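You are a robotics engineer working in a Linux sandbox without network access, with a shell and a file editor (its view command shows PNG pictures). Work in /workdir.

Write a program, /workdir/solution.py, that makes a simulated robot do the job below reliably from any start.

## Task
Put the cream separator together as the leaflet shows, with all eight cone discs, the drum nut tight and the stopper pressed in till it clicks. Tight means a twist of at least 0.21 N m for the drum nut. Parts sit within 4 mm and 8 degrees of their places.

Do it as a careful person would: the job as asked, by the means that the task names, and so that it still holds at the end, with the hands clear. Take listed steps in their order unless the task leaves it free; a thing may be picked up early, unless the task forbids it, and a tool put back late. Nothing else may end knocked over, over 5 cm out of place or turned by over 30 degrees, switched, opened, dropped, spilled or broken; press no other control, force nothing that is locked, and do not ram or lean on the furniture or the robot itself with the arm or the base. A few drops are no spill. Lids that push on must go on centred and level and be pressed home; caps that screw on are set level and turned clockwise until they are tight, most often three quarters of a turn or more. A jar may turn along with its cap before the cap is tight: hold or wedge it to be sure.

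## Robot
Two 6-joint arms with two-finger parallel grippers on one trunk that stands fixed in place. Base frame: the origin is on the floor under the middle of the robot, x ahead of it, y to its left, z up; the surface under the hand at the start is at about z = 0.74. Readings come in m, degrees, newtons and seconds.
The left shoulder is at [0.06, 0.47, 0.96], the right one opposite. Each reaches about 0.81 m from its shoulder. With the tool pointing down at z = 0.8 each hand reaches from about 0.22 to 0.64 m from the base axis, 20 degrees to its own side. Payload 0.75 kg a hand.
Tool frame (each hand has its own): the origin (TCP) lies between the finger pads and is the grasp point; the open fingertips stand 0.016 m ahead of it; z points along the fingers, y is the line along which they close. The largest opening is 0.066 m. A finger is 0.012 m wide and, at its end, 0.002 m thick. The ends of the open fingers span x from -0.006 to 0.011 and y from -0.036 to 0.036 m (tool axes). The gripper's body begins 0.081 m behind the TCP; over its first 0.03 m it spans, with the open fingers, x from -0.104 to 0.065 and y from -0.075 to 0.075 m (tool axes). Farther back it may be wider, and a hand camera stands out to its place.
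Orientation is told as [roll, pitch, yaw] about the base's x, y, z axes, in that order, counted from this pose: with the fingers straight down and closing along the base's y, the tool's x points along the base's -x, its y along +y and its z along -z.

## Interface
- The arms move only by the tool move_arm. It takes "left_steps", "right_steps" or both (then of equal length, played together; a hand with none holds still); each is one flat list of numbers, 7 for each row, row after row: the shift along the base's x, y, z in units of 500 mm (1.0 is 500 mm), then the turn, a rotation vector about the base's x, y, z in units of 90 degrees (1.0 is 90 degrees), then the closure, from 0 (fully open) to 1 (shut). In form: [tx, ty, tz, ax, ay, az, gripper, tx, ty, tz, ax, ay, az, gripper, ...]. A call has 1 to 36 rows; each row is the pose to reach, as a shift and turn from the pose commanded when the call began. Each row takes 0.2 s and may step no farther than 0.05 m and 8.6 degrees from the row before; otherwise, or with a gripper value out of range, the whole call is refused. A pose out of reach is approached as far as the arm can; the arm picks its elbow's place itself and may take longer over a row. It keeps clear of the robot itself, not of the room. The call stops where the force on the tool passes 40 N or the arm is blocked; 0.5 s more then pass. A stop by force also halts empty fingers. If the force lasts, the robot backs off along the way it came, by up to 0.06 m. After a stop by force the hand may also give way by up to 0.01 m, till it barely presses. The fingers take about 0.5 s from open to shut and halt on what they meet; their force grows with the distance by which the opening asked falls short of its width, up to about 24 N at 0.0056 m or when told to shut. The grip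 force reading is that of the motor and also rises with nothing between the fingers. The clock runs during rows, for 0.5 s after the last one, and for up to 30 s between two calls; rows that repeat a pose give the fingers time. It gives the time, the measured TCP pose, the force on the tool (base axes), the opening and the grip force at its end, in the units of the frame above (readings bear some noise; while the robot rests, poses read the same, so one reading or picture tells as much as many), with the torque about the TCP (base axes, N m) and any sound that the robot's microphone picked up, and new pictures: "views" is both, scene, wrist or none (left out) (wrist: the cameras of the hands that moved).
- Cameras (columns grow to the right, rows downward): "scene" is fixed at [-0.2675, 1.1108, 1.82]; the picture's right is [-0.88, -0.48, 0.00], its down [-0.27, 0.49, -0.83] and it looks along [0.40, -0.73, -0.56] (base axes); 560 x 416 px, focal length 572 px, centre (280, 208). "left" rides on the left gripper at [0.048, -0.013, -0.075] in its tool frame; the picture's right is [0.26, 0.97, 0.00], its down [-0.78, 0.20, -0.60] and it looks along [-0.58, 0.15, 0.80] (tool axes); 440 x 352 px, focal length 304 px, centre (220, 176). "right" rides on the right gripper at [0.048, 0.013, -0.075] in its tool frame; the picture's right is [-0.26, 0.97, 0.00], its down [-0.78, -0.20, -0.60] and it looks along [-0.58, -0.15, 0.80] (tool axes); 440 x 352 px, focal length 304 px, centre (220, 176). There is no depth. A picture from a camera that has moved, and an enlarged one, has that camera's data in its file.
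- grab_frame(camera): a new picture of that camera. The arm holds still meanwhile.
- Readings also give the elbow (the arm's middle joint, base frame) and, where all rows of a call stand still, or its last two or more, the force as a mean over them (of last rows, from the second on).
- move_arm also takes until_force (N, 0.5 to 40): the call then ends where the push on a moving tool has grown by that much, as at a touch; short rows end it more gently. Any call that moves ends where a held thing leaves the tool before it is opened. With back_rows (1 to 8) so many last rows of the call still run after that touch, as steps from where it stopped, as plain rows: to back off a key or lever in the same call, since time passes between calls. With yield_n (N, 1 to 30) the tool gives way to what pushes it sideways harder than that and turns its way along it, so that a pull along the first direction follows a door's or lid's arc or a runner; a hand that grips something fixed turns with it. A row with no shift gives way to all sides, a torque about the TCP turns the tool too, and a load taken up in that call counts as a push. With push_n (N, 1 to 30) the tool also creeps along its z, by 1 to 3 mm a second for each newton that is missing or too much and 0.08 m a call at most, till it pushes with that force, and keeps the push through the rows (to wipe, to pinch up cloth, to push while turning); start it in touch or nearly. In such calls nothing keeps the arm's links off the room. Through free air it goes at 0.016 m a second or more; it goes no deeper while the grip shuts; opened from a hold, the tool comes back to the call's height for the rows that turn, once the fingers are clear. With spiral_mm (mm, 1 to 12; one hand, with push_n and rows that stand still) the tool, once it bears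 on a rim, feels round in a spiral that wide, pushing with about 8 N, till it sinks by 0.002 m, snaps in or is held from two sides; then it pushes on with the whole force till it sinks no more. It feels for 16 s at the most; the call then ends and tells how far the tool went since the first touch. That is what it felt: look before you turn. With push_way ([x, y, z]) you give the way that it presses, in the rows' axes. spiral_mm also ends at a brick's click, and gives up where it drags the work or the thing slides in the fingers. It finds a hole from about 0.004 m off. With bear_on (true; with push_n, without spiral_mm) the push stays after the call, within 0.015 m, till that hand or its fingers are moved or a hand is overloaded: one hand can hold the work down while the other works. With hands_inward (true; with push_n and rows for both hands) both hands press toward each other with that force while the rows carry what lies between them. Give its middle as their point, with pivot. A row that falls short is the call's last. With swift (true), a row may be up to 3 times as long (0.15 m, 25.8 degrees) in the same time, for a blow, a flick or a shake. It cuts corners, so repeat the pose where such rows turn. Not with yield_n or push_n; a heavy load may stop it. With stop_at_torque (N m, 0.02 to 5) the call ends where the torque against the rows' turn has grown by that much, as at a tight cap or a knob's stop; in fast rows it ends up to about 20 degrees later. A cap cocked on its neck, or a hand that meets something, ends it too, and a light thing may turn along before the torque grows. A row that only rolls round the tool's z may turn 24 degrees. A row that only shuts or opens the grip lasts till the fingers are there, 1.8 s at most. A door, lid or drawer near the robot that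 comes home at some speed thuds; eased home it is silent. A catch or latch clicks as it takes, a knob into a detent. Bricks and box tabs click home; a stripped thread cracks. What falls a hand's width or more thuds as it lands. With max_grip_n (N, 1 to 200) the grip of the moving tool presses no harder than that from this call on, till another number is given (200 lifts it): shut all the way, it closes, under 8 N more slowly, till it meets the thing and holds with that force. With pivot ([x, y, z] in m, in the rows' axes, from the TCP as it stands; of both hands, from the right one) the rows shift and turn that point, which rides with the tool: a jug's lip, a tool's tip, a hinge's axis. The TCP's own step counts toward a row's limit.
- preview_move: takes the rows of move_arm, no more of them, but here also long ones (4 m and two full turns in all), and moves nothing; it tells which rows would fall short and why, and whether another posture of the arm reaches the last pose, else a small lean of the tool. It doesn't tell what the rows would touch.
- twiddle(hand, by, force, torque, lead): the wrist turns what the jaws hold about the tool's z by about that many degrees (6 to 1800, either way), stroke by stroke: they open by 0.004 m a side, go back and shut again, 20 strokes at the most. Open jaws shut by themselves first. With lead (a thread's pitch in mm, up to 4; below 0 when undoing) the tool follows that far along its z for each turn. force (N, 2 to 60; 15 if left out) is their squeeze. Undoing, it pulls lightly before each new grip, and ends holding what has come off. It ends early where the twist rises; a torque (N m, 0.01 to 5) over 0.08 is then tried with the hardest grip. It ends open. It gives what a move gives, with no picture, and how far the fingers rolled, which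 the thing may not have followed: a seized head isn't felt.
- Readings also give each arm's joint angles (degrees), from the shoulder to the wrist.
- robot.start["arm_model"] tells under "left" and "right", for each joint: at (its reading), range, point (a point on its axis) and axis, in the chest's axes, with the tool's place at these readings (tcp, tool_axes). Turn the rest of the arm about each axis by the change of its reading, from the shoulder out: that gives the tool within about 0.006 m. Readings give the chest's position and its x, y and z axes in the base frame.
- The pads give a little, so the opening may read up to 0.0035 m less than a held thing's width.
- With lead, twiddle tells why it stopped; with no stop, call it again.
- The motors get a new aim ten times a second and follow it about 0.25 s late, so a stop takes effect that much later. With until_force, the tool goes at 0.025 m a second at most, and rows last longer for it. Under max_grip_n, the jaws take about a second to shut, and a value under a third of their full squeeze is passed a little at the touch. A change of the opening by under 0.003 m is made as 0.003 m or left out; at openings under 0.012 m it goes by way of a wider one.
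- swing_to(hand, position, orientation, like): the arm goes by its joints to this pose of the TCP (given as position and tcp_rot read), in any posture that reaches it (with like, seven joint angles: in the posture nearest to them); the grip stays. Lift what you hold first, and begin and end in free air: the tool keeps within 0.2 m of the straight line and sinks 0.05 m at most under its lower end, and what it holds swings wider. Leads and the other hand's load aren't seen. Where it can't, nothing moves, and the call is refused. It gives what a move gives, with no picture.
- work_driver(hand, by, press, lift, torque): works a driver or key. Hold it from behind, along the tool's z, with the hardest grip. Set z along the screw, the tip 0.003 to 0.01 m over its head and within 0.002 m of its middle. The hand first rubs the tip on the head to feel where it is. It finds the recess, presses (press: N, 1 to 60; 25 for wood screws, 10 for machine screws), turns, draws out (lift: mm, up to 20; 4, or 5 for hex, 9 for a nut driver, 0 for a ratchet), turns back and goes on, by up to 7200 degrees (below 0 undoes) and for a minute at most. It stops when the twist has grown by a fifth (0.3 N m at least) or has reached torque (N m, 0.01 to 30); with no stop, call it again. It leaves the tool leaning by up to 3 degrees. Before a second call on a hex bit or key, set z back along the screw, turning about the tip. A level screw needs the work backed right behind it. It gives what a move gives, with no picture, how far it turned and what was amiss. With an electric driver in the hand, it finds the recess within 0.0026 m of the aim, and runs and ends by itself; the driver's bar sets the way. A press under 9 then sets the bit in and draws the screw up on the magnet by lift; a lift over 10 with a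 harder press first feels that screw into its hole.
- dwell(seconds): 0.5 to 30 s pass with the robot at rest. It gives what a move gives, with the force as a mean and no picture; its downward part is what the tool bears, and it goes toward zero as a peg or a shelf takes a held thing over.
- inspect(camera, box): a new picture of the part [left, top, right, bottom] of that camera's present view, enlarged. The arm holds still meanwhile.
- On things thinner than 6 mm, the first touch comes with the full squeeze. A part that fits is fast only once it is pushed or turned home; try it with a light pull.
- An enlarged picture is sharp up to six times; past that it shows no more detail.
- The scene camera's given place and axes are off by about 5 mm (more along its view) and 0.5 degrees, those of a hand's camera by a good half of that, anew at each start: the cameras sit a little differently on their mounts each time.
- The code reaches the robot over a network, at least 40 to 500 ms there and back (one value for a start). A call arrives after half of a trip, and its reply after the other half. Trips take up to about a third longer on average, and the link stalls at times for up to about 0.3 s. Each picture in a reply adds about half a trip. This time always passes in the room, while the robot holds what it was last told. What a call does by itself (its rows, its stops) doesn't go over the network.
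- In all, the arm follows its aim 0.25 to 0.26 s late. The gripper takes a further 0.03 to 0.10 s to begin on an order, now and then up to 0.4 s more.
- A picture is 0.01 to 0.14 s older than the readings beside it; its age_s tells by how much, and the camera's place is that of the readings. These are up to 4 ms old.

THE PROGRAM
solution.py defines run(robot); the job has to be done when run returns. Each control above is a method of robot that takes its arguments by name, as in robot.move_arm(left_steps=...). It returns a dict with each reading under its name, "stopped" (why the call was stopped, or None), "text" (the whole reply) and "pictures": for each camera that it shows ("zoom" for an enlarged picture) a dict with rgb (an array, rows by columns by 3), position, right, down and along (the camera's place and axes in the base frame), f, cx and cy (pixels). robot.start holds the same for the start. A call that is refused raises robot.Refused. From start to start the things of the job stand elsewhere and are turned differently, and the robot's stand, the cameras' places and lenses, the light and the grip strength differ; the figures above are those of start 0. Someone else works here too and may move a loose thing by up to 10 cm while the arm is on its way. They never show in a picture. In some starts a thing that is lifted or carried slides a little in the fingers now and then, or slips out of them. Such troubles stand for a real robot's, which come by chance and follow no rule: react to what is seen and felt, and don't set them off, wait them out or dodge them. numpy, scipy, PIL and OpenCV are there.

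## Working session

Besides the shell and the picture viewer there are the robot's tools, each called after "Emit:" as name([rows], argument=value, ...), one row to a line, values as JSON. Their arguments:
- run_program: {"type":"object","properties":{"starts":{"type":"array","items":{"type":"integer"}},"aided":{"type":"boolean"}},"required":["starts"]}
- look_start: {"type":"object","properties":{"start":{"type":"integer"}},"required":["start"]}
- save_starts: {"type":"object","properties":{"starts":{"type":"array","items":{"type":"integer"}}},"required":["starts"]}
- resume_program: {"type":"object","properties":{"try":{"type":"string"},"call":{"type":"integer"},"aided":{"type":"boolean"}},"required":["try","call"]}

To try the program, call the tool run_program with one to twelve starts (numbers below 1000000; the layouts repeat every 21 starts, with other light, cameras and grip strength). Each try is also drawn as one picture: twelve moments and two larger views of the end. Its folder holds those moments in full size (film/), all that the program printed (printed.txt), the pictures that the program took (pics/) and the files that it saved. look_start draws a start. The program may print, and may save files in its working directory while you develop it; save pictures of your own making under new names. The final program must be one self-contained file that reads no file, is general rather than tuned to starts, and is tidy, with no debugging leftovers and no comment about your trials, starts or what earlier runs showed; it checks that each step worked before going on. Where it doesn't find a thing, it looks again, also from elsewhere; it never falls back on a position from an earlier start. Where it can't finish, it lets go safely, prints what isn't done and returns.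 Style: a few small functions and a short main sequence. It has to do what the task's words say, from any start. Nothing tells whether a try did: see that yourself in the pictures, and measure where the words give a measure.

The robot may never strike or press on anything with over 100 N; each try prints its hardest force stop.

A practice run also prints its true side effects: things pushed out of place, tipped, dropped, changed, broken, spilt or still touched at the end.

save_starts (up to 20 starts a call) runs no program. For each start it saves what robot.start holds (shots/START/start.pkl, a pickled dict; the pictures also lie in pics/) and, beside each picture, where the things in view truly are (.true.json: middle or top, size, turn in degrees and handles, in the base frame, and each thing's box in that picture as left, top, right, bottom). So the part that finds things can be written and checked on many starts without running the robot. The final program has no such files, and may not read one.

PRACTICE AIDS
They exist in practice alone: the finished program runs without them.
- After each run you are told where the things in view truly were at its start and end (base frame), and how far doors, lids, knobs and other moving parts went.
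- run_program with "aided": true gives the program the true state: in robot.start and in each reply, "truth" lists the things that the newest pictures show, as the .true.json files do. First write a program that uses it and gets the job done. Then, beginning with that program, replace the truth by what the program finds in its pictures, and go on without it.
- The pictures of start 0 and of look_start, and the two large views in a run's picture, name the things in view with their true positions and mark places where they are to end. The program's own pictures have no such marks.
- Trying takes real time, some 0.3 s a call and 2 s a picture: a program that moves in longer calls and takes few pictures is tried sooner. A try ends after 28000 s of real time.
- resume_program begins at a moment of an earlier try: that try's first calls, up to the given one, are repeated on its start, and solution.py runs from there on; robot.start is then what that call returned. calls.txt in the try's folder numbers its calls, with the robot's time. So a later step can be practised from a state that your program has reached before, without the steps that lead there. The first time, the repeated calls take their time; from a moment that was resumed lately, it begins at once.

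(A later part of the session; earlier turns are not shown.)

```bash
cd /workdir; cat src/g_bench.py src/b_kin.py; cat dev/wrap.py dev/r1.py dev/mk.sh dev/ev.sh dev/seg.sh
```

```text
# ---------------------------------------------------------------- the bench

SURVEY = {"right": [(70, 0.24, -15), (44, 0.24, -15), (18, 0.24, -15), (-8, 0.24, -15), (-34, 0.24, -15),
                    (-28, 0.5, 0), (-6, 0.5, 0), (16, 0.5, 0), (38, 0.5, 0), (60, 0.5, 0),
                    (45, 0.57, 30, 150), (20, 0.57, 30, 150), (-5, 0.57, 30, 150)],
          "left": [(-15, 0.24, -15), (-42, 0.24, -15), (-70, 0.24, -15), (-70, 0.5, 0), (-50, 0.5, 0), (-30, 0.5, 0),
                   (-10, 0.5, 0), (-25, 0.55, 30, -150), (-50, 0.55, 30, -150)]}
BOARD = 12 * MM
PARKED = {"right": (-30, 0.25, 0), "left": (20, 0.25, 0)}
LOOSE = ["bowl", "skim milk spout", "cream spout", "float chamber", "drum base", "drum hood", "sealing ring",
         "disc carrier", "necked disc", *["cone disc"] * 8, "float", "stopper", "drum nut"]


def posture(arm, waist, radius, tilt, roll=0):
    """Joint readings with the tool well over the table, at a radius from the shoulder."""
    position = arm.shoulder + radius * heading(waist * DEG) + 0.07 * Z
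    return solve(frame(position, pointing(waist * DEG, tilt * DEG)), arm.shoulder) + [0, 0, 0, 0, 0, roll * DEG]


class Bench:
    """The two arms and what they know of the table."""

    def __init__(self, robot):
        self.belief = Filter()
        self.right, self.left = self.arms = [Arm(robot, name, self.belief) for name in ("right", "left")]
        self.things, self.stack = [], []

    def named(self, name):
        return [thing for thing in self.things if thing.name == name and thing not in self.stack]

    def points(self, without=None):
        """All that the arms keep clear of; the tower is given a wide berth."""
        skins = [thing.skin() for thing in self.things if thing is not without and not thing.holder]
        return np.vstack([PLATFORM, *skins, *(apply(part.pose(), part.kind.berth) for part in self.stack)])

    def go(self, arm, goal):
        """Takes an arm to these joint readings, with the other one out of its way."""
        other = self.left if arm is self.right else self.right
        parked = posture(other, *PARKED[other.name])
        for mover, joints in ((other, parked), (arm, goal)):
            if mover is arm or np.abs(mover.joints - joints).max() > 15 * DEG:
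                load = [solid(apply(thing.local(), thing.kind.skin[::3])) for thing in self.things
                        if thing.holder is mover]
                travel(mover, joints, self.points(), load)

    def park(self):
        """Opens the hands and takes them away from the work."""
        for arm in self.arms:
            with contextlib.suppress(Trouble):
                arm.grip(FULL_GAP)
                self.go(arm, posture(arm, *PARKED[arm.name]))

    def picture(self, arm):
        arm.stay(views="wrist")
        return View(arm, arm.reply["pictures"][arm.name])

    def measure(self, view, thing, least=0.4):
        """Fits a thing in a view and learns from the fit if it is a good one."""
        fit = Fit(view, thing, self.things)
        if fit.good(least):
            fit.accept()
        return fit

    def look(self, arm, thing, shift, spin):
        """Takes a picture, brings all in it up to date, and tells whether a thing is there.

        It may have moved by shift (mm) and spin (degrees), and is sought further off before it is given up.
        """
        view = self.picture(arm)
        for other in self.things:
            if other is not thing and other.kind.rims and not other.holder and view.faces(other):
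                fit = self.measure(view, other, 0.5)
                other.missed = fit.support < 0.12 if fit.size > 250 and other.kind.paint else other.missed
        shift, spin, thing.missed = np.array(shift), np.array(spin), False
        thing.doubt(0.3 * shift, 0.3 * spin)
        fit, factor = seek(view, thing, self.things, shift, spin), 1
        if not fit.good(0.5):
            further = seek(view, thing, self.things, 3.5 * shift, 3.5 * spin)
            fit, factor = (further, 3.5) if further.clarity() > 1.2 * fit.clarity() else (fit, 1)
        thing.doubt(0.4 * factor * shift, 0.4 * factor * spin)
        fit = Fit(view, thing, self.things, guess=fit)
        if fit.good(0.3):
            fit.accept()
        return fit.good(0.3)

    def calibrate(self, arm, views):
        """Finds how the camera sits on the hand from where it shows the fingers."""
        still = np.median([view.rgb for view in views], axis=0).astype(np.uint8)
        view = View(arm, dict(arm.reply["pictures"][arm.name], rgb=still))
        view.fingers = []
        for side in (1, -1, 1, -1):
            finger = Thing("finger", np.eye(4), self.belief)
            finger.holder, finger.rods = arm, finger_rods(arm.gap, side)
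            self.measure(view, finger)

    def tour(self, arm, aside=0):
        views, points = [], self.points()
        for waist, *rest in SURVEY[arm.name]:
            joints = posture(arm, waist - aside * arm.side, *rest)
            if clearance(arm, joints, FULL_GAP, points) < 22 * MM:
                continue
            self.go(arm, joints)
            views.append(self.picture(arm))
        return views

    def survey(self):
        """Finds all parts; for one that is not in the pictures it goes round again, a little to the side."""
        views = []
        for arm in self.arms:
            views += self.tour(arm)
            self.calibrate(arm, [view for view in views if view.arm is arm])
        for name in ["housing"] + LOOSE:
            thing = Thing(name, np.eye(4), self.belief)
            if not self.find(thing, views):
                views += [view for arm in self.arms for view in self.tour(arm, 10)]
                if not self.find(thing, views):
                    raise Trouble(f"the {name} was not found")
        self.stack = self.named("housing")

    def viewpoints(self, arm, point, distance):
        """Clear postures that show a point from about so far, each unlike the ones before it."""
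        points, options = self.points(), []
        for tilt, azimuth, factor in itertools.product(TILTS[2:-2], AZIMUTHS[::2], (0.8, 1, 1.3, 1.7)):
            rotation = pointing(azimuth, tilt)
            sight = rotation @ unit(np.array([-0.4, -0.08 * arm.side, 0.9]))
            pose = frame(point - factor * distance * sight - rotation @ arm.lens[:3, 3], rotation)
            joints = solve(pose, arm.shoulder) - arm.belief.mean[arm.zero]
            cost = abs(factor - 1) + 3 * (sight[2] + 0.85) ** 2 + 0.3 * np.abs(joints - arm.joints).sum()
            options.append((cost + strain(joints), sight, joints))
        sights = []
        for cost, sight, joints in sorted(options, key=lambda option: option[0]):
            if cost < np.inf and all(sight @ other < np.cos(22 * DEG) for other in sights):
                if clearance(arm, joints, FULL_GAP, points) > 22 * MM:
                    sights.append(sight)
                    yield joints

    def nearest_arm(self, point):
        return min(self.arms, key=lambda arm: np.linalg.norm(point - arm.shoulder))

    def inspect(self, thing, shift=(2.5, 2.5, 4), spin=(6, 6, 3)):
        """Looks at a thing from nearby, and tells whether it is about where it should be."""
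        arm = self.nearest_arm(thing.place())
        for joints in itertools.islice(self.viewpoints(arm, thing.middle(), 0.2), 3):
            self.go(arm, joints)
            if self.look(arm, thing, shift, spin):
                return True
        return False

    def search(self, thing):
        """Looks for a thing that is not where it was: round about first, then all over the table."""
        point, views = np.append(thing.place()[:2], TABLE), []
        near = self.nearest_arm(point)
        for joints in itertools.islice(self.viewpoints(near, point, 0.3), 4):
            self.go(near, joints)
            views.append(self.picture(near))
        for arm, aside in ((None, 0), *itertools.product(self.arms, (0, 10))):
            views += self.tour(arm, aside) if arm else []
            if self.find(thing, views, tumbled=True):
                lean = thing.lean()
                if self.inspect(thing, (3, 3, 3), (2, 2, 3)) and abs(thing.lean() - lean) < 9 * DEG:
                    return
        raise Trouble(f"the {thing.name} was not found")

    def guesses(self, thing, views, level, count=8):
        """Distinct free poses in which the views may show a thing, the likeliest first; with no level it is lying."""
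        found, chosen, kind = [], [], thing.kind
        taken = [(other.place()[:2], other.kind.radius) for other in self.things if other.kind.paint]
        for view in views:
            for score, pose in sprawls(view, thing.name) if level is None else peaks(view, kind, TABLE + level):
                thing.base = pose
                if (all(np.hypot(*(thing.middle()[:2] - at)) > radius + kind.radius - 10 * MM for at, radius in taken)
                        and view.shows(apply(pose, circle(*kind.profile[kind.rims[0]], 12)), self.things).any()):
                    found.append((score * (0.3 + view.painted(thing, ())), pose, view))
        for _, pose, view in sorted(found, key=lambda guess: -guess[0]):
            if len(chosen) < count and all(strides(pose, other, 15 * MM, 15 * DEG) > 1 for other, _ in chosen):
                chosen.append((pose, view))
        return chosen

    def stand_under(self, thing):
        """The stand that a thing is on, by its level: a known one or a new one."""
        if not thing.kind.stand or abs(thing.level() - thing.kind.rest) > 4 * MM or thing.lean() > 45 * DEG:
            return None
        stand = Thing(thing.kind.stand, frame([*thing.place()[:2], TABLE]), Filter())
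        return next((other for other in self.named(stand.name) if np.linalg.norm(other.place() - stand.place()) < 0.02), stand)

    def likeness(self, thing, pose, view, views, askew):
        """How well all views bear out that a thing has the pose in which one of them seems to show it, and that pose.

        If it may lie askew, its lean is taken from that view.
        """
        thing.suppose(pose, (4, 4, 0.5 + 3 * askew), (0.2 + 4 * askew, 0.2 + 4 * askew, 5))
        if askew:
            thing.base = pose = seek(view, thing, self.things, (4, 4, 4), (15, 15, 3)).end()
        others = [*self.things, self.stand_under(thing)]
        fits = [Fit(other, thing, others) for other in views if other.faces(thing)]
        support = sum(fit.support * fit.size for fit in fits) / (sum(fit.size for fit in fits) + 30)
        return support * (0.5 + 0.5 * view.painted(thing, self.things)) - 0.1 * askew, pose

    def find(self, thing, views, tumbled=False):
        """Searches the views for a thing, which may have tumbled, and adds it to what is known if it is there."""
        self.things = [other for other in self.things if other is not thing]
        thing.suppose(np.eye(4), (0, 0, 0))
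        thing.rods = []
        levels = {thing.kind.rest, 0, BOARD, None if thing.kind.tall else 0} if tumbled else {thing.kind.rest}
        rated = [(*self.likeness(thing, pose, view, views, askew), view, askew)
                 for level in levels for pose, view in self.guesses(thing, views, level) for askew in {False, tumbled}]
        likeness, pose, first, askew = max(rated, key=lambda guess: guess[0], default=(0, None, None, None))
        if likeness < 0.3:
            return False
        thing.suppose(pose, (20, 20, 0.5 + 5 * askew), (0.2 + 6 * askew, 0.2 + 6 * askew, 5))
        thing.stand = self.stand_under(thing)
        new = [thing] + [thing.stand] * (thing.stand not in [None, *self.things])
        self.things += new
        views = [view for view in views if view.faces(thing) and view is not first]
        self.measure(first, thing)
        self.measure_all(views, thing)
        for stand in new[1:]:
            stand.belief, stand.slots = self.belief, self.belief.add(np.zeros(6))
            stand.suppose(frame([*thing.place()[:2], TABLE]), (1.5, 1.5, 0.5))
        for part in new:
            if part.kind.rods:
                self.orient(part, [first, *views])
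        return True

    def measure_all(self, views, thing):
        """Learns from several views of a thing, the clearest first."""
        clarity = {view: Fit(view, thing, self.things).clarity() for view in views}
        while clarity:
            fit = Fit(max(clarity, key=clarity.get), thing, self.things)
            clarity[fit.view] = fit.clarity()
            if clarity[fit.view] == max(clarity.values()) and clarity.pop(fit.view) > 0.15 and fit.good():
                fit.accept()

    def orient(self, thing, views):
        """Finds how a thing with straight edges or a pipe is turned."""
        def merit(yaw):
            thing.base, total = stance @ frame(rotation=turn(yaw * Z)), 0
            for view in views:
                points, steps = view.outline(thing, (), functools.partial(rod_edges, thing.kind.rods))
                if len(points):
                    pixels, normals, lengths = view.normals(points, steps, view.camera())
                    total += lengths @ (view.agreement(pixels[:, None] + NEARBY, normals).max(axis=1) - 0.3)
            return total

        stance, thing.rods = thing.stance(), thing.kind.rods
        thing.suppose(stance, (0, 0, 0))
        yaw = max(np.arange(0, 360, 3) * DEG, key=merit)
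        thing.suppose(stance @ frame(rotation=turn(yaw * Z)), (1, 1, 0.3), (0.2, 0.2, 3))
        self.measure_all(views, thing)

# ---------------------------------------------------------------- kinematics

LINKS = np.array([[0, 0, 0], [0.06, 0, 0.3], [0, 0, 0.3], [0, 0, 0], [0, 0, 0], [0, 0, 0.1997]])
AXES = np.array([Z, Y, Y, Z, Y, Z])
LOWEST = np.array([-120, -95, 33, -120, 13, -168]) * DEG
HIGHEST = np.array([120, 68, 170, 120, 119, 168]) * DEG


def chain(joints, shoulder):
    """Each joint's axis and place, and the tool's pose."""
    place, rotation, axes, places = shoulder, np.eye(3), [], []
    for angle, axis, link in zip(joints, AXES, LINKS):
        axes.append(rotation @ axis)
        places.append(place)
        rotation = rotation @ turn(angle * axis)
        place = place + rotation @ link
    return np.array(axes), np.array(places), frame(place, rotation)


def solve(pose, shoulder):
    """Joint angles for a tool pose, elbow up. Beyond the reach the elbow comes out straight."""
    upper, fore, crook = np.linalg.norm(LINKS[1]), LINKS[2, 2], np.arctan2(LINKS[1, 0], LINKS[1, 2])
    wrist = pose[:3, 3] - pose[:3, 2] * LINKS[5, 2] - shoulder
    elbow = np.arccos(np.clip((wrist @ wrist - upper ** 2 - fore ** 2) / (2 * upper * fore), -1, 1))
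    lean = np.arctan2(np.hypot(*wrist[:2]), wrist[2]) - np.arctan2(fore * np.sin(elbow), upper + fore * np.cos(elbow))
    hand = (turn(bearing(wrist) * Z) @ turn((lean + elbow) * Y)).T @ pose[:3, :3]
    return np.array([bearing(wrist), lean - crook, elbow + crook, np.arctan2(hand[1, 2], hand[0, 2]),
                     np.arccos(np.clip(hand[2, 2], -1, 1)), np.arctan2(hand[2, 1], -hand[2, 0])])


def within_limits(joints):
    return bool(np.all((joints > LOWEST) & (joints < HIGHEST)))


def gravity_torques(axes, places, tool):
    masses = ((0.8, places[1] + 0.7 * (places[2] - places[1]), 2), (0.7, places[2] + 0.6 * (places[3] - places[2]), 3),
              (0.9, places[3] + 0.08 * tool[:3, 2], 6))
    torques = np.zeros(6)
    for mass, centre, borne_by in masses:
        lever = centre - places
        torques[:borne_by] += (9.81 * mass * (axes[:, 1] * lever[:, 0] - axes[:, 0] * lever[:, 1]))[:borne_by]
    return torques


# ---- development wrapper
import pickle,time,os,sys,io
np.set_printoptions(precision=1,suppress=True,linewidth=200)
_L=open('log.txt','w');_N=[0];_T0=time.time();_VIEWS=[];_B=[None];_SEEN=set()
def log(*a): print(f'[{_N[0]}]',*a,file=_L,flush=True)
TN={'necked top disc':'necked disc','milk float':'float','milk tank':'bowl','tank stopper':'stopper'}
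class _Robot:
    def __init__(s,r): s.r=r;s.start=r.start;s.Refused=r.Refused
    def __getattr__(s,n):
        f=getattr(s.r,n)
        def g(**k):
            _N[0]+=1
            try: rep=f(**k)
            except Exception as e:
                log('REFUSED',n,e);raise
            if k.get('push_n'): log('PUSH',k['push_n'],rep['right_position'],rep['right_ft_force'],rep['right_finger_gap'],[t['foot_top_z'] for t in rep.get('truth',[]) if 'stopper' in t['name']])
            if rep.get('stopped'): log('STOPPED',rep['stopped'])
            for key in rep:
                if 'sound' in key or 'heard' in key: log('SOUND',rep[key])
            t=' | '.join(l for l in rep['text'].split('\n') if l and not l.startswith(('left_','right_','chest','time_s','truth','picture','right joints','left joints')))
            if t not in _SEEN or any(w in t for w in('click','thud','crack','short')): _SEEN.add(t);log('TEXT',t[:400])
            return rep
        return g
class _P(pickle.Pickler):
    def persistent_id(s,o):
        if isinstance(o,_Robot): return ('robot',)
        if isinstance(o,Kind): return ('kind',[n for n,k in KINDS.items() if k is o][0])
        if isinstance(o,type) and o.__name__ in('Bench','Arm','Thing','Filter','Hold','Step','Place','View','Fit'): return ('cls',o.__name__)
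    def reducer_override(s,o):
        if type(o).__name__ in('Bench','Arm','Thing','Filter','Hold','Step','Place','View','Fit'):
            d=dict(o.__dict__)
            if 'reply' in d: d['reply']={k:v for k,v in d['reply'].items() if k!='pictures'}
            return object.__new__,(type(o),),d
        return NotImplemented
def _load(f,robot):
    class U(pickle.Unpickler):
        def persistent_load(s,p): return robot if p[0]=='robot' else KINDS[p[1]] if p[0]=='kind' else globals()[p[1]]
    r=U(open(f,'rb')).load()
    for t in r[0].things: t.__dict__.setdefault('missed',False)
    for a in r[0].arms: a.__dict__.setdefault('retreat',Z)
    return r
def checkpoint(bench,tag,extra=None):
    pickle.dump(_SAG,open('sag.pkl','wb'))
    _P(open(f'ck_{tag}.pkl','wb')).dump((bench,_N[0],extra));log('CHECKPOINT',tag,f'{time.time()-_T0:.0f}s')
def _draw(view,things,scale=2):
    im=cv2.resize(view.rgb[...,::-1],None,fx=scale,fy=scale,interpolation=cv2.INTER_CUBIC).copy()
    for t in things:
        if not t.kind.rims or not view.faces(t): continue
        P,_=view.outline(t,things)
        for u in view.project(P,view.camera())[::2]: cv2.circle(im,tuple(int(x) for x in np.round(((u+.5)*scale-.5)*16)),28 if t.holder else 18,(255,255,0) if t.holder else (0,255,0),-1,cv2.LINE_AA,4)
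    return im
def _wrap(cls,name):
    def deco(w):
        f=getattr(cls,name) if cls else globals()[name]
        g=lambda *a,**k: w(f,*a,**k)
        if cls: setattr(cls,name,g)
        else: globals()[name]=g
    return deco
def _tilt(R): return np.array([R[0,2],R[1,2]])/DEG
def _rel(bench,t):
    p=t.pose();return f'{t.name} rel {((p[:3,3]-[*bench.stack[0].place()[:2],TABLE])/MM).round(1)} lean {_tilt(p).round(1)}' if bench.stack else ''
@_wrap(Bench,'measure')
def _(f,b,view,thing,*a,**k):
    fit=f(b,view,thing,*a,**k);_VIEWS.append((thing,fit));return fit
_CUR=[None]
@_wrap(Bench,'picture')
def _(f,b,arm):
    v=f(b,arm);_LV[0]=v
    if DRAW and _CUR[0]: _P(open(f'v_{_N[0]:04d}.pkl','wb')).dump((b,arm,arm.reply['pictures'][arm.name],*_CUR[0]))
    return v
_LV=[None]
@_wrap(Bench,'look')
def _(f,b,arm,thing,*a,**k):
    _VIEWS.clear();_CUR[0]=(thing,a);p0=thing.local();ok=f(b,arm,thing,*a,**k);_CUR[0]=None;view=_LV[0];fit=Fit(view,thing,b.things)
    ch=np.concatenate([thing.local()[:3,3]-p0[:3,3],turn_between(p0,thing.local())])
    log('  look',arm.name[0],'held' if thing.holder else 'free','' if ok else 'BAD',f'sup {fit.support:.2f}/{fit.size:.0f} ch',(ch*[1e3,1e3,1e3,57,57,57]).round(1),_rel(b,thing),'|',' '.join(f'{t.name.split()[-1][:4]}:{x.support:.2f}/{x.size:.0f}/{x.surprise:.0f}' for t,x in _VIEWS if x.size>100 and not x.good(.5)))
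    tr=arm.reply.get('truth')
    if tr:
        c=[t for t in tr if TN.get(t['name'],t['name'])==thing.name]
        if c:
            t=min(c,key=lambda t:np.linalg.norm(t['centre']-thing.place()-thing.kind.height/2*Z));log('     truth',t['centre'],t['foot_top_z'],'yaw',t['yaw'],'tilt',t['tilt'],'est',(thing.place()+thing.pose()[:3,2]*thing.kind.height/2).round(4).tolist(),round(thing.yaw()/DEG))
    if DRAW: cv2.imwrite(f'look_{_N[0]:04d}.jpg',_draw(view,b.things),[1,88])
    return ok
def print(*a,**k):
    if k.get('file') or _L is sys.stdout: return __import__('builtins').print(*a,**k)
    log('TROUBLE',*a)
@_wrap(Bench,'search')
def _(f,b,t): log(' SEARCH',t.name,t.place().round(3).tolist());r=f(b,t);log(' FOUND',t.name,t.place().round(3).tolist());return r
@_wrap(Bench,'likeness')
def _(f,b,t,place,*a):
    r=f(b,t,place,*a)
    if b.stack and r[0]>.27: log('  likeness',r[1][:3,3].round(3).tolist(),round(np.degrees(np.arccos(min(r[1][2,2],1)))),round(r[0],2),a[-1])
    return r
@_wrap(None,'move')
def _(f,b,t,h,*a):
    log(' MOVE',t.name,t.place().round(3).tolist(),h.arm.name,f'cost {h.cost:.1f} tilt {h.tilt/DEG:.0f} side {h.side} az {h.taking/DEG:.0f} {h.putting/DEG:.0f} to {h.place.anchor.name} {h.place.anchor.place()[:2].round(3).tolist()}');r=f(b,t,h,*a)
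    log(' MOVED',r,_rel(b,t),f'yaw {(t.yaw()-b.stack[0].yaw())/DEG:.0f} aside {h.place.aside(t)/MM:.1f} over {(t.highest()-h.place.seat)/MM:.1f}');return r
@_wrap(Arm,'settle')
def _(f,arm,pose,point=(0,0,0),*a,**k):
    e=lambda: (apply(arm.tool(),np.array(point))-apply(pose,np.array(point)))/MM
    e0=e();n=_N[0];r=f(arm,pose,point,*a,**k);log('  settle',e0,'->',e(),'rot',turn_between(pose,arm.tool())/DEG,'calls',_N[0]-n,'F',arm.reply[arm.name+'_ft_force']);return r
@_wrap(Arm,'straight')
def _(f,arm,pose,*a,**k):
    r=f(arm,pose,*a,**k);log('  straight to z',round((pose[2,3]-TABLE)/MM,1),'err',(arm.tool()[:3,3]-pose[:3,3])/MM,'F',arm.reply[arm.name+'_ft_force'],'gap',round(arm.gap/MM,1),_held(arm));return r
@_wrap(Arm,'bear_down')
def _(f,arm,pose,point):
    s0=arm.send
    def send(*a,**k):
        r=s0(*a,**k);log('   PRESS at',(apply(arm.tool(),point)-apply(pose,point))/MM,'rot',turn_between(pose,arm.tool())/DEG,'F',arm.reply[arm.name+'_ft_force'],'gap',round(arm.gap/MM,1));return r
    arm.send=send
    try: return f(arm,pose,point)
    finally: del arm.send
@_wrap(Arm,'grip')
def _(f,arm,gap,*a,**k):
    p=arm.tool()[:3,3];r=f(arm,gap,*a,**k);log('  grip',round(gap/MM,1),'->',round(arm.gap/MM,1),arm.reply[arm.name+'_finger_force'],'moved',(arm.tool()[:3,3]-p)/MM);return r
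@_wrap(Bench,'go')
def _(f,b,arm,goal,*a,**k):
    t=time.time();r=f(b,arm,goal,*a,**k);log('  go',arm.name,(goal/DEG).round(),'err',(arm.tool()[:3,3]-arm.tool(goal)[:3,3])/MM,f'{time.time()-t:.1f}s');return r
def _held(arm):
    return ' '.join(f'foot {t.level()/MM:.1f}' for t in (_B[0].things if _B[0] else []) if t.holder is arm)
@_wrap(None,'twist')
def _(f,thing,hold,*a,**k):
    r=f(thing,hold,*a,**k);arm=hold.arm;log('  twist az',round(hold.putting/DEG),'got',round(bearing(-arm.tool()[:3,0])/DEG),_held(arm),'F',arm.reply[arm.name+'_ft_force'],'M',arm.reply[arm.name+'_moment']);return r
_SAG=[]
@_wrap(Arm,'play')
def _(f,arm,path,*a,**k):
    j0=arm.joints;r=f(arm,path,*a,**k);_SAG.append((arm.name,arm.aim,arm.joints,path[-1]-path[max(-4,-len(path))],path[-1]-j0));return r
STEPS=DRUM+COVERS
def devstart(robot):
    robot=_Robot(robot)
    if RESUME:
        bench,_N[0],extra=_load(RESUME,robot)
        pass
    else: bench,extra=Bench(robot),None
    _B[0]=bench
    return bench,extra
@_wrap(Bench,'tour')
def _(f,b,arm,*a):
    vs=f(b,arm,*a);_TOUR.extend((arm.name,v.joints,v.pic) for v in vs);pickle.dump((arm.robot.start,_TOUR),open('tour.pkl','wb'));return vs
_TOUR=[]
@_wrap(View,'__init__')
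def _(f,v,arm,picture): f(v,arm,picture);v.pic=picture
def run(robot):
    bench,first=devstart(robot)
    try:
        if first is None:
            bench.survey();first=FIRST
            for t in bench.things: log(t.name,t.place().round(4).tolist(),round(bearing(t.pose()[:3,0])/DEG))
        for i in range(first,LAST):
            checkpoint(bench,i,i);log('STEP',i,STEPS[i].name)
            if i in (0,14): make_way(bench,*((COVERS,EASY) if i else (STEPS,2*HARD-3)))
            assemble(bench,STEPS[i])
        checkpoint(bench,LAST,LAST);log('ALL DONE')
    except Trouble as e: log('GAVE UP',e)
    bench.park()
#!/bin/bash
# mk.sh runfile LAST [try tag]
cd /workdir
{ cat src/*.py; echo; echo "DRAW=${DRAW:-True};LAST=$2;FIRST=${FIRST:-0}"; if [ -n "$3" ]; then echo "RESUME='$(ls -d /workdir/runs/$3*)/ck_$4.pkl'"; else echo "RESUME=None"; fi; cat dev/wrap.py dev/$1.py; } > solution.py
python3 -m py_compile solution.py
[ -n "$3" ] && grep -h "CHECKPOINT $4 " runs/$3*/log.txt; ls -d runs/$3* | tail -1
#!/bin/bash
# ev.sh try [width] : events
grep -E "TROUBLE|GAVE|SEARCH|FOUND|STOPPED|SOUND|ALL DONE|MOVE|BAD|TUCK|thud|likeness" /workdir/runs/$1/log.txt | sed -e 's/  */ /g' -e 's/\[ /[/g' -e 's/; the commanded.*//' | cut -c1-${2:-150}
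#!/bin/bash
# seg.sh try from to [width] [exclude]
awk -F'[][]' -v a=$2 -v b=$3 '$2>=a && $2<=b' /workdir/runs/$1/log.txt | grep -vE "TEXT|${5:-zzzz}" | sed -e 's/  */ /g' -e 's/\[ /[/g' -e 's/ \]/]/g' -e 's/; the commanded.*//' | cut -c1-${4:-160}
```

```bash
cd /workdir; cat src/e_vision.py
```

```text
# ---------------------------------------------------------------- seeing

NEARBY = np.array([[0, 0], [1.5, 0], [-1.5, 0], [0, 1.5], [0, -1.5]])


def finger_section(gap, side, height):
    """The corners of a finger's cross-section at this height over its tip, in the tool's frame."""
    inner, outer = gap / 2, gap / 2 + 2.5 * MM + 0.425 * height
    return np.array([[x, side * y, 15.5 * MM - height] for y in (inner, outer)
                     for x in (8.4 * MM + 0.205 * height, -1.3 * MM - 0.356 * height)])


def solid(corners):
    """A convex body: its corners and the planes that bound it."""
    return corners, np.unique(ConvexHull(corners).equations.round(6), axis=0)


@functools.cache
def fingers(gap):
    return [solid(np.vstack([finger_section(gap, side, height * MM) for height in span]))
            for span in ((0, 12), (12, 50, 72), (72, 92)) for side in (1, -1)]


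def blocked(points, eye, planes, margin=1.3 * MM):
    """Which points a convex body hides from the eye."""
    slope = (points - eye) @ planes[:, :3].T + 1e-12
    way = (margin - planes[:, 3] - planes[:, :3] @ eye) / slope
    return np.where(slope < 0, way, 0).max(axis=1, initial=0) < np.where(slope > 0, way, 1).min(axis=1, initial=1)


def finger_rods(gap, side):
    near, far = np.array([8.43, side * 2.49, 15.5]), np.array([-1.26, side * 0.13, 15.5])
    up_near, up_far, across = np.array([0.205, side * 0.425, -1]), np.array([-0.356, side * 0.097, -1]), 9.69 * X
    lines = ((near + 1.5 * up_near, near + 22 * up_near), (far + 0.15 * across, far + 0.85 * across),
             (far + 2 * up_far, far + 30 * up_far))
    return [(a * MM + side * gap / 2 * Y, b * MM + side * gap / 2 * Y, 0) for a, b in lines]


def sample(image, pixels):
    pixels = pixels.astype(np.float32).reshape(len(pixels), -1, 2)
    return cv2.remap(image, pixels[..., 0], pixels[..., 1], cv2.INTER_LINEAR, borderMode=cv2.BORDER_REPLICATE)


def edge_field(image):
    """Edge direction as the doubled angle, of a length that nears 1 on clear edges."""
    dx, dy = cv2.Sobel(image, -1, 1, 0, scale=1 / 8), cv2.Sobel(image, -1, 0, 1, scale=1 / 8)
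    field = np.dstack([(dx * dx - dy * dy).sum(axis=2), 2 * (dx * dy).sum(axis=2)])
    return field / (np.linalg.norm(field, axis=2, keepdims=True) + 40)


class View:
    """A hand camera's picture, with the arm's readings."""

    def __init__(self, arm, picture):
        self.arm, self.joints, self.rgb = arm, arm.joints, picture["rgb"]
        self.focal, self.centre = picture["f"], np.array([picture["cx"], picture["cy"]]) - 0.5
        self.image = cv2.GaussianBlur(16 * np.sqrt(self.rgb.astype(np.float32)), (0, 0), 0.7)
        self.field = edge_field(self.image)
        self.fingers, self.free = fingers(round(arm.gap, 3))[:4], np.zeros(self.rgb.shape[:2], np.uint8)
        self.free[3:-3, 3:-3] = 1
        for corners, _ in self.fingers:
            hull = cv2.convexHull(self.project(corners, arm.camera_in_tool()).astype(np.int32))
            cv2.fillConvexPoly(self.free, hull, 0)
            cv2.polylines(self.free, [hull], True, 0, int(self.focal / 30))

    def camera(self):
        return self.arm.tool(self.joints) @ self.arm.camera_in_tool()

    def project(self, points, camera):
        seen = apply(inverse(camera), points)
        return self.centre + self.focal * seen[:, :2] / np.maximum(seen[:, 2:], 1e-3)

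    def jacobian(self, point):
        """How a frame that rides with the camera at this point moves with the state."""
        result = self.arm.jacobian(point, self.arm.mount, self.joints)
        lever = point - self.camera()[:3, 3]
        result[:3, self.arm.mount] += np.cross(result[3:, self.arm.mount].T, lever).T
        return result

    def faces(self, thing):
        """Whether any of a thing can be in the picture."""
        camera = self.camera()
        points = apply(inverse(camera) @ thing.pose(), thing.kind.skin[::7])
        return np.any(np.all(self.focal * np.abs(points[:, :2]) < points[:, 2:] * self.centre, axis=1))

    def shows(self, points, others):
        camera = self.camera()
        shown = np.all(np.abs(self.project(points, camera) - self.centre) < self.centre - 3, axis=1)
        in_tool = apply(inverse(self.arm.tool(self.joints)), points)
        for _, planes in self.fingers:
            shown &= ~blocked(in_tool, self.arm.camera_in_tool()[:3, 3], planes)
        for other in others:
            if other and other.kind and shown.any():
                shown[shown] = ~other.hides(points[shown], camera[:3, 3])
        return shown

    def outline(self, thing, others, edges=None):
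        """The visible points of a thing's edges and their steps, in the room's frame."""
        pose = thing.pose()
        edges = (edges or thing.edges)(apply(inverse(pose), self.camera()[:3, 3]))
        points, steps = (np.vstack(column) for column in zip(*edges))
        points, steps = apply(pose, points), steps @ pose[:3, :3].T
        shown = self.shows(points, {thing, *others})
        return points[shown], steps[shown]

    def normals(self, points, steps, camera):
        """Pixels, the edges' normals there, and the length in pixels that each point stands for."""
        pixels = self.project(points, camera)
        along = (self.project(points + 0.01 * steps, camera) - pixels) * 100
        return pixels, unit(along)[:, ::-1] * [1, -1], np.linalg.norm(along, axis=1)

    def agreement(self, pixels, normals, field=None):
        """How well the picture's edges run along these, for each point and each of its places."""
        field = sample(self.field if field is None else field, pixels)
        return field[..., 0] * (normals[:, :1] ** 2 - normals[:, 1:] ** 2) + field[..., 1] * 2 * normals.prod(1)[:, None]

    def nearest_edges(self, pixels, normals, reach):
        """Signed distance along each normal to the likeliest edge, and whether there is one."""
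        offsets = np.arange(-reach - 1, reach + 1.01, 0.5)
        line = pixels[:, None] + offsets[:, None] * normals[:, None]
        aside = 1.2 * normals[:, None, ::-1] * [1, -1]
        colours = sum(sample(self.image, line + sign * aside) for sign in (-1, 0, 1)) / 3
        slope, offsets = np.linalg.norm(colours[:, 2:] - colours[:, :-2], axis=2), offsets[2:-2]
        before, here, after = slope[:, :-2], slope[:, 1:-1], slope[:, 2:]
        merit = ((here >= after) & (here > before)) * np.minimum(here, 25) * np.exp(-1.4 * (offsets / reach) ** 2)
        best = np.arange(len(pixels)), merit.argmax(axis=1)
        between = 0.25 * (before - after)[best] / np.minimum((before - 2 * here + after)[best], -1e-6)
        return offsets[best[1]] + between.clip(-0.5, 0.5), (here[best] > 5) & (merit[best] > 0)

    def painted(self, thing, others):
        """The share of a thing's sample places that have its colour."""
        radius, height, ranges = thing.kind.paint
        points = apply(thing.pose(), circle(radius * MM, (height + 0.2) * MM, 24))
        points = points[self.shows(points, {thing, *others})]
        if not len(points):
            return 0.5
        colours = sample(self.rgb, self.project(points, self.camera())).astype(np.float32) / 255
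        colours = cv2.cvtColor(colours, cv2.COLOR_RGB2HSV)[:, 0]
        colours[:, 0] = wrap(colours[:, 0], 360)
        low, high = np.transpose(ranges)
        return np.all((colours >= low) & (colours <= high), axis=1).mean()


class Fit:
    """A thing's outline drawn onto the edges of a view, from where it is believed to be or where a guess ended.

    Its support tells how much of the outline found an edge.
    """

    def __init__(self, view, thing, others, guess=None):
        view.arm.visit(view.joints)
        self.view, self.thing, self.camera, self.start, self.origin = view, thing, view.camera(), thing.pose(), thing.place()
        self.support, self.size, self.surprise, self.change = 0.0, 0.0, 0.0, np.zeros(6)
        if guess:
            back, end = self.start @ inverse(guess.start), guess.end()
            self.points, self.steps = apply(back, guess.points), guess.steps @ back[:3, :3].T
            self.change = np.concatenate([end[:3, 3] - self.origin, turn_between(self.start, end)])
        else:
            self.points, self.steps = view.outline(thing, others)
        if len(self.points) < 16:
            return
        self.jacobian = thing.jacobian() - view.jacobian(self.origin)
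        sight = self.points.mean(axis=0) - self.camera[:3, 3]
        noise = np.diag([(0.1 * MM) ** 2 + 0.0006 ** 2 * (sight @ sight)] * 3 + [(0.3 * DEG) ** 2] * 3)
        noise[:3, :3] += np.outer(sight, sight) * 0.003 ** 2
        self.prior = self.jacobian @ thing.belief.cov @ self.jacobian.T + noise
        self.size = np.minimum(view.normals(self.points, self.steps, self.camera)[2], 4).sum()
        if not guess:
            self.slide()
        for reach in (2, 2, 2, 2) if guess else (5, 3, 3, 2, 2):
            pixels, normals, weights, slopes = self.linearised()
            gaps, found = view.nearest_edges(pixels, normals, reach)
            self.improve(slopes, gaps, weights * found / (1 + (gaps / (0.3 * reach)) ** 2) ** 2, 0.3 * reach)
        self.support = np.average(view.agreement(pixels, normals)[:, 0] * found / (1 + gaps ** 4), weights=weights)
        self.surprise = self.change @ np.linalg.solve(self.prior, self.change)

    def linearised(self):
        spin = turn(self.change[3:])
        levers = (self.points - self.origin) @ spin.T
        points = self.origin + self.change[:3] + levers
        pixels, normals, lengths = self.view.normals(points, self.steps @ spin.T, self.camera)
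        seen = apply(inverse(self.camera), points)
        slopes = np.column_stack([normals, -(normals * seen[:, :2]).sum(axis=1) / seen[:, 2]])
        slopes = self.view.focal / seen[:, 2:] * slopes @ self.camera[:3, :3].T
        return pixels, normals, np.minimum(lengths / 4, 1), np.hstack([slopes, np.cross(levers, slopes)])

    def slide(self):
        """Shifts the outline as a whole to where it agrees best with the picture."""
        pixels, normals, weights, slopes = self.linearised()
        doubt = np.sqrt(np.einsum("ij,jk,ik->i", slopes, self.prior, slopes).max())
        reach = np.clip(3 * doubt, 3, 45)
        shifts = np.array(list(itertools.product(np.linspace(-reach, reach, 2 * int(reach / 1.3) + 1), repeat=2)))
        merit = weights @ self.view.agreement(pixels[:, None] + shifts, normals)
        merit *= 1 - 0.15 * (shifts ** 2).sum(axis=1) / reach ** 2
        self.improve(slopes, normals @ shifts[merit.argmax()], weights, 1.5)

    def improve(self, slopes, gaps, weights, scatter):
        weighted, firmness = slopes.T * weights / scatter ** 2, np.linalg.inv(self.prior)
        self.posterior = np.linalg.inv(weighted @ slopes + firmness)
        self.change = self.change + self.posterior @ (weighted @ gaps - firmness @ self.change)

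    def end(self):
        return nudged(self.start, self.change[:3], self.change[3:])

    def clarity(self):
        return self.support * self.size / (self.size + 100)

    def good(self, least=0.4):
        return self.support > least and self.surprise < 40

    def accept(self):
        self.thing.belief.update(self.jacobian, self.prior, self.change, self.posterior)


SCATTER = np.random.default_rng(0).standard_normal((3000, 6)) * np.linspace(0, 1.5, 3000)[:, None] ** 0.5


def seek(view, thing, others, shift, spin, count=10):
    """The best fit of a thing in a view, among those from poses about so far off (mm and degrees)."""
    def merit(index):
        thing.base = nudged(base, changes[index, :3], changes[index, 3:])
        fit = Fit(view, thing, others)
        thing.base = nudged(thing.base, axes.T @ fit.change[:3], axes.T @ fit.change[3:])
        fit = Fit(view, thing, others)
        likeness = fit.clarity() * (0.5 + 0.5 * view.painted(thing, others))
        thing.base = base
        return likeness * (1 - 0.004 * SCATTER[index] @ SCATTER[index]), index, fit

    base, changes, camera = thing.base, SCATTER @ thing.play(shift, spin).T, view.camera()
    axes = thing.holder.tool()[:3, :3] if thing.holder else np.eye(3)
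    points, steps = (column[::2] for column in view.outline(thing, others))
    if len(points) < 8:
        return Fit(view, thing, others)
    _, normals, lengths = view.normals(points, steps, camera)
    spins = Rotation.from_rotvec(changes[:, 3:] @ axes.T).as_matrix()
    moved = thing.place() + changes[:, :3] @ axes.T + np.einsum("kij,nj->nki", spins, points - thing.place())
    pixels = view.project(moved.reshape(-1, 3), camera).reshape(len(points), -1, 2)
    scores = np.minimum(lengths, 4) @ view.agreement(pixels, normals, cv2.GaussianBlur(view.field, (0, 0), 2))
    chosen = [0]
    for index in np.argsort(-scores)[:200]:
        if len(chosen) < count and np.abs(pixels[:, chosen] - pixels[:, [index]]).mean(axis=(0, 2)).min() > 2:
            chosen.append(index)
    return max(map(merit, chosen))[2]


@functools.cache
def peaks(view, kind, foot, count=20, cell=2 * MM):
    """Upright poses in which the picture shows this kind's rims, each with its score."""
    camera = view.camera()
    size = 400
    corner = camera[:2, 3] + 0.25 * camera[:2, 2] - size * cell / 2
    score = np.zeros((size, size), np.float32)
    for radius, height in kind.profile[kind.rims]:
        plane = camera[:3, :3].T @ np.column_stack([cell * X, cell * Y, [*corner, foot + height] - camera[:3, 3]])
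        lens = np.array([[view.focal, 0, view.centre[0]], [0, view.focal, view.centre[1]], Z]) @ plane
        image, free = (cv2.warpPerspective(layer, lens, (size, size), flags=cv2.INTER_LINEAR | cv2.WARP_INVERSE_MAP)
                       for layer in (view.image, view.free))
        field = edge_field(image) * free[..., None]
        span = int(radius / cell) + 2
        dy, dx = np.mgrid[-span:span + 1, -span:span + 1]
        ring, angle = np.clip(1.2 - np.abs(np.hypot(dx, dy) - radius / cell), 0, 1), 2 * np.arctan2(dy, dx)
        for layer, wave in ((field[..., 0], np.cos(angle)), (field[..., 1], np.sin(angle))):
            score += cv2.filter2D(layer, -1, ring * wave / ring.sum() / len(kind.rims))
    rows, columns = np.nonzero((score == cv2.dilate(score, np.ones((9, 9)))) & (score > 0.15))
    best = np.argsort(-score[rows, columns])[:count]
    return [(score[rows[i], columns[i]], frame([*corner + cell * np.array([columns[i], rows[i]]), foot])) for i in best]


def grid(xs, ys, z):
    return np.array(list(itertools.product(xs, ys, [z])))


@functools.cache
def sprawls(view, name):
    """Poses in which the picture shows a part lying on its side, each with its score."""
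    thing, camera, found = Thing(name, np.eye(4), Filter()), view.camera(), []
    field, fallen = cv2.GaussianBlur(view.field * view.free[..., None], (0, 0), 1.5), thing.kind.fallen()
    shifts = grid(*[np.arange(-24, 25, 3) * MM] * 2, 0)
    spots = grid(np.arange(0.22, 0.8, 0.05), np.arange(-0.95, 0.46, 0.05), TABLE)
    spots = spots[view.shows(spots, ()) & (np.linalg.norm(spots - camera[:3, 3], axis=1) < 0.5)]
    for spot, yaw in itertools.product(spots, np.arange(0, 360, 10) * DEG):
        thing.base = frame(spot, turn(yaw * Z)) @ fallen
        points, steps = (column[::2] for column in view.outline(thing, ()))
        if len(points) > 10:
            _, normals, lengths = view.normals(points, steps, camera)
            pixels = view.project((points[:, None] + shifts).reshape(-1, 3), camera).reshape(len(points), -1, 2)
            scores = lengths @ view.agreement(pixels, normals, field) / (lengths.sum() + 50)
            found.append((scores.max(), nudged(thing.base, shifts[scores.argmax()])))
    return sorted(found, key=lambda guess: -guess[0])[:60]
```

```bash
cd /workdir; ls runs | tail -20; dev/ev.sh 047_start36 140; dev/ev.sh 047_start45 140
```

```text
042_start10
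042_start12
042_start17
042_start2
042_start3
042_start6
043_start12
043_start17
043_start3
043_start36
044_start10
045_start10
046_start24
046_start54
046_start57
046_start59
047_start27
047_start36
047_start45
047_start57
[46] MOVE stopper [0.668, -0.415, 0.745] right cost 30.3 tilt 10 side 1 az 0 24 to mark [0.694, -0.345]
[142] look r free BAD sup 0.12/261 ch [0. 0. 0. 0. 0. 0.] stopper rel [134.1 -109.6 4.7] lean [0. 0.] | nut:0.07/135/12
[144] look r free BAD sup 0.11/268 ch [0. 0. 0. 0. 0. 0.] stopper rel [134.2 -109.5 4.7] lean [0. 0.] | 
[146] look r free BAD sup 0.08/277 ch [0. 0. 0. 0. 0. 0.] stopper rel [134.4 -109.8 4.7] lean [0. 0.] | 
[146] SEARCH stopper [0.659, -0.416, 0.745]
[154] likeness [0.588, -0.335, 0.746] 86 0.29 False
[180] likeness [0.678, -0.412, 0.746] 86 0.29 False
[180] likeness [0.678, -0.444, 0.746] 86 0.27 False
[180] likeness [0.588, -0.335, 0.746] 86 0.29 False
[207] likeness [0.678, -0.444, 0.746] 86 0.28 False
[207] likeness [0.588, -0.335, 0.746] 86 0.29 False
[226] likeness [0.226, -0.074, 0.746] 86 0.27 False
[226] likeness [0.678, -0.444, 0.746] 86 0.28 False
[244] likeness [0.226, -0.074, 0.746] 86 0.3 False
[244] likeness [0.678, -0.444, 0.746] 86 0.28 False
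[247] look r free BAD sup 0.05/260 ch [-0. -0.2 0. 0. 0. 0. ] stopper rel [-296.3 244.3 5.9] lean [-0.5 57.2] | 
[249] look r free BAD sup 0.10/297 ch [-0. -0. 0. 0. 0. 0.] stopper rel [-296.3 244.3 5.9] lean [-0.5 57.2] | peg:0.43/165/0
[251] look r free BAD sup 0.19/237 ch [-0.2 -0.2 0. 0. 0. 0. ] stopper rel [-296.5 244.1 5.9] lean [-0.5 57.2] | 
[251] GAVE UP the stopper was not found
[46] MOVE stopper [0.659, -0.298, 0.744] right cost 57.0 tilt 30 side 1 az 48 36 to mark [0.63, -0.075]
[82] MOVED True stopper rel [138.1 -151.6 3.4] lean [0.3 0. ] yaw -0 aside 224.9 over -2.6
[85] MOVE stopper [0.66, -0.298, 0.743] right cost 17.7 tilt 45 side 1 az 72 24 to mark [0.68, -0.006]
[255] TROUBLE the stopper does not go into its place
[382] look r free BAD sup 0.05/252 ch [0. 0. 0. 0. 0. 0.] stopper rel [138.5 -152.8 4.7] lean [0. 0.] | 
[384] look r free BAD sup 0.05/254 ch [0. 0. 0. 0. 0. 0.] stopper rel [138.5 -152.8 4.7] lean [0. 0.] | 
[386] look r free BAD sup 0.17/190 ch [0. 0. 0. 0. 0. 0.] stopper rel [138.3 -152.8 4.7] lean [0. 0.] | 
[386] SEARCH stopper [0.66, -0.299, 0.745]
[394] likeness [0.573, -0.248, 0.746] 86 0.44 False
[394] likeness [0.578, -0.246, 0.745] 86 0.51 True
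[394] likeness [0.579, -0.226, 0.746] 86 0.37 False
[394] likeness [0.585, -0.245, 0.744] 87 0.38 True
[394] likeness [0.479, -0.314, 0.746] 86 0.3 False
[394] likeness [0.591, -0.328, 0.746] 86 0.27 False
[394] likeness [0.594, -0.308, 0.746] 86 0.28 False
[396] FOUND stopper [0.58, -0.245, 0.747]
[396] MOVED False stopper rel [57.7 -98.9 6.9] lean [5.2 -56.9] yaw -2 aside 259.8 over 6.8
[399] MOVE drum base [0.323, -0.109, 0.74] right cost 0.7 tilt 10 side 1 az 0 84 to housing [0.522, -0.146]
[429] MOVED True drum base rel [0.3 -1.3 111.3] lean [0.1 -0. ] yaw 84 aside 1.2 over 1.1
[429] ALL DONE
```

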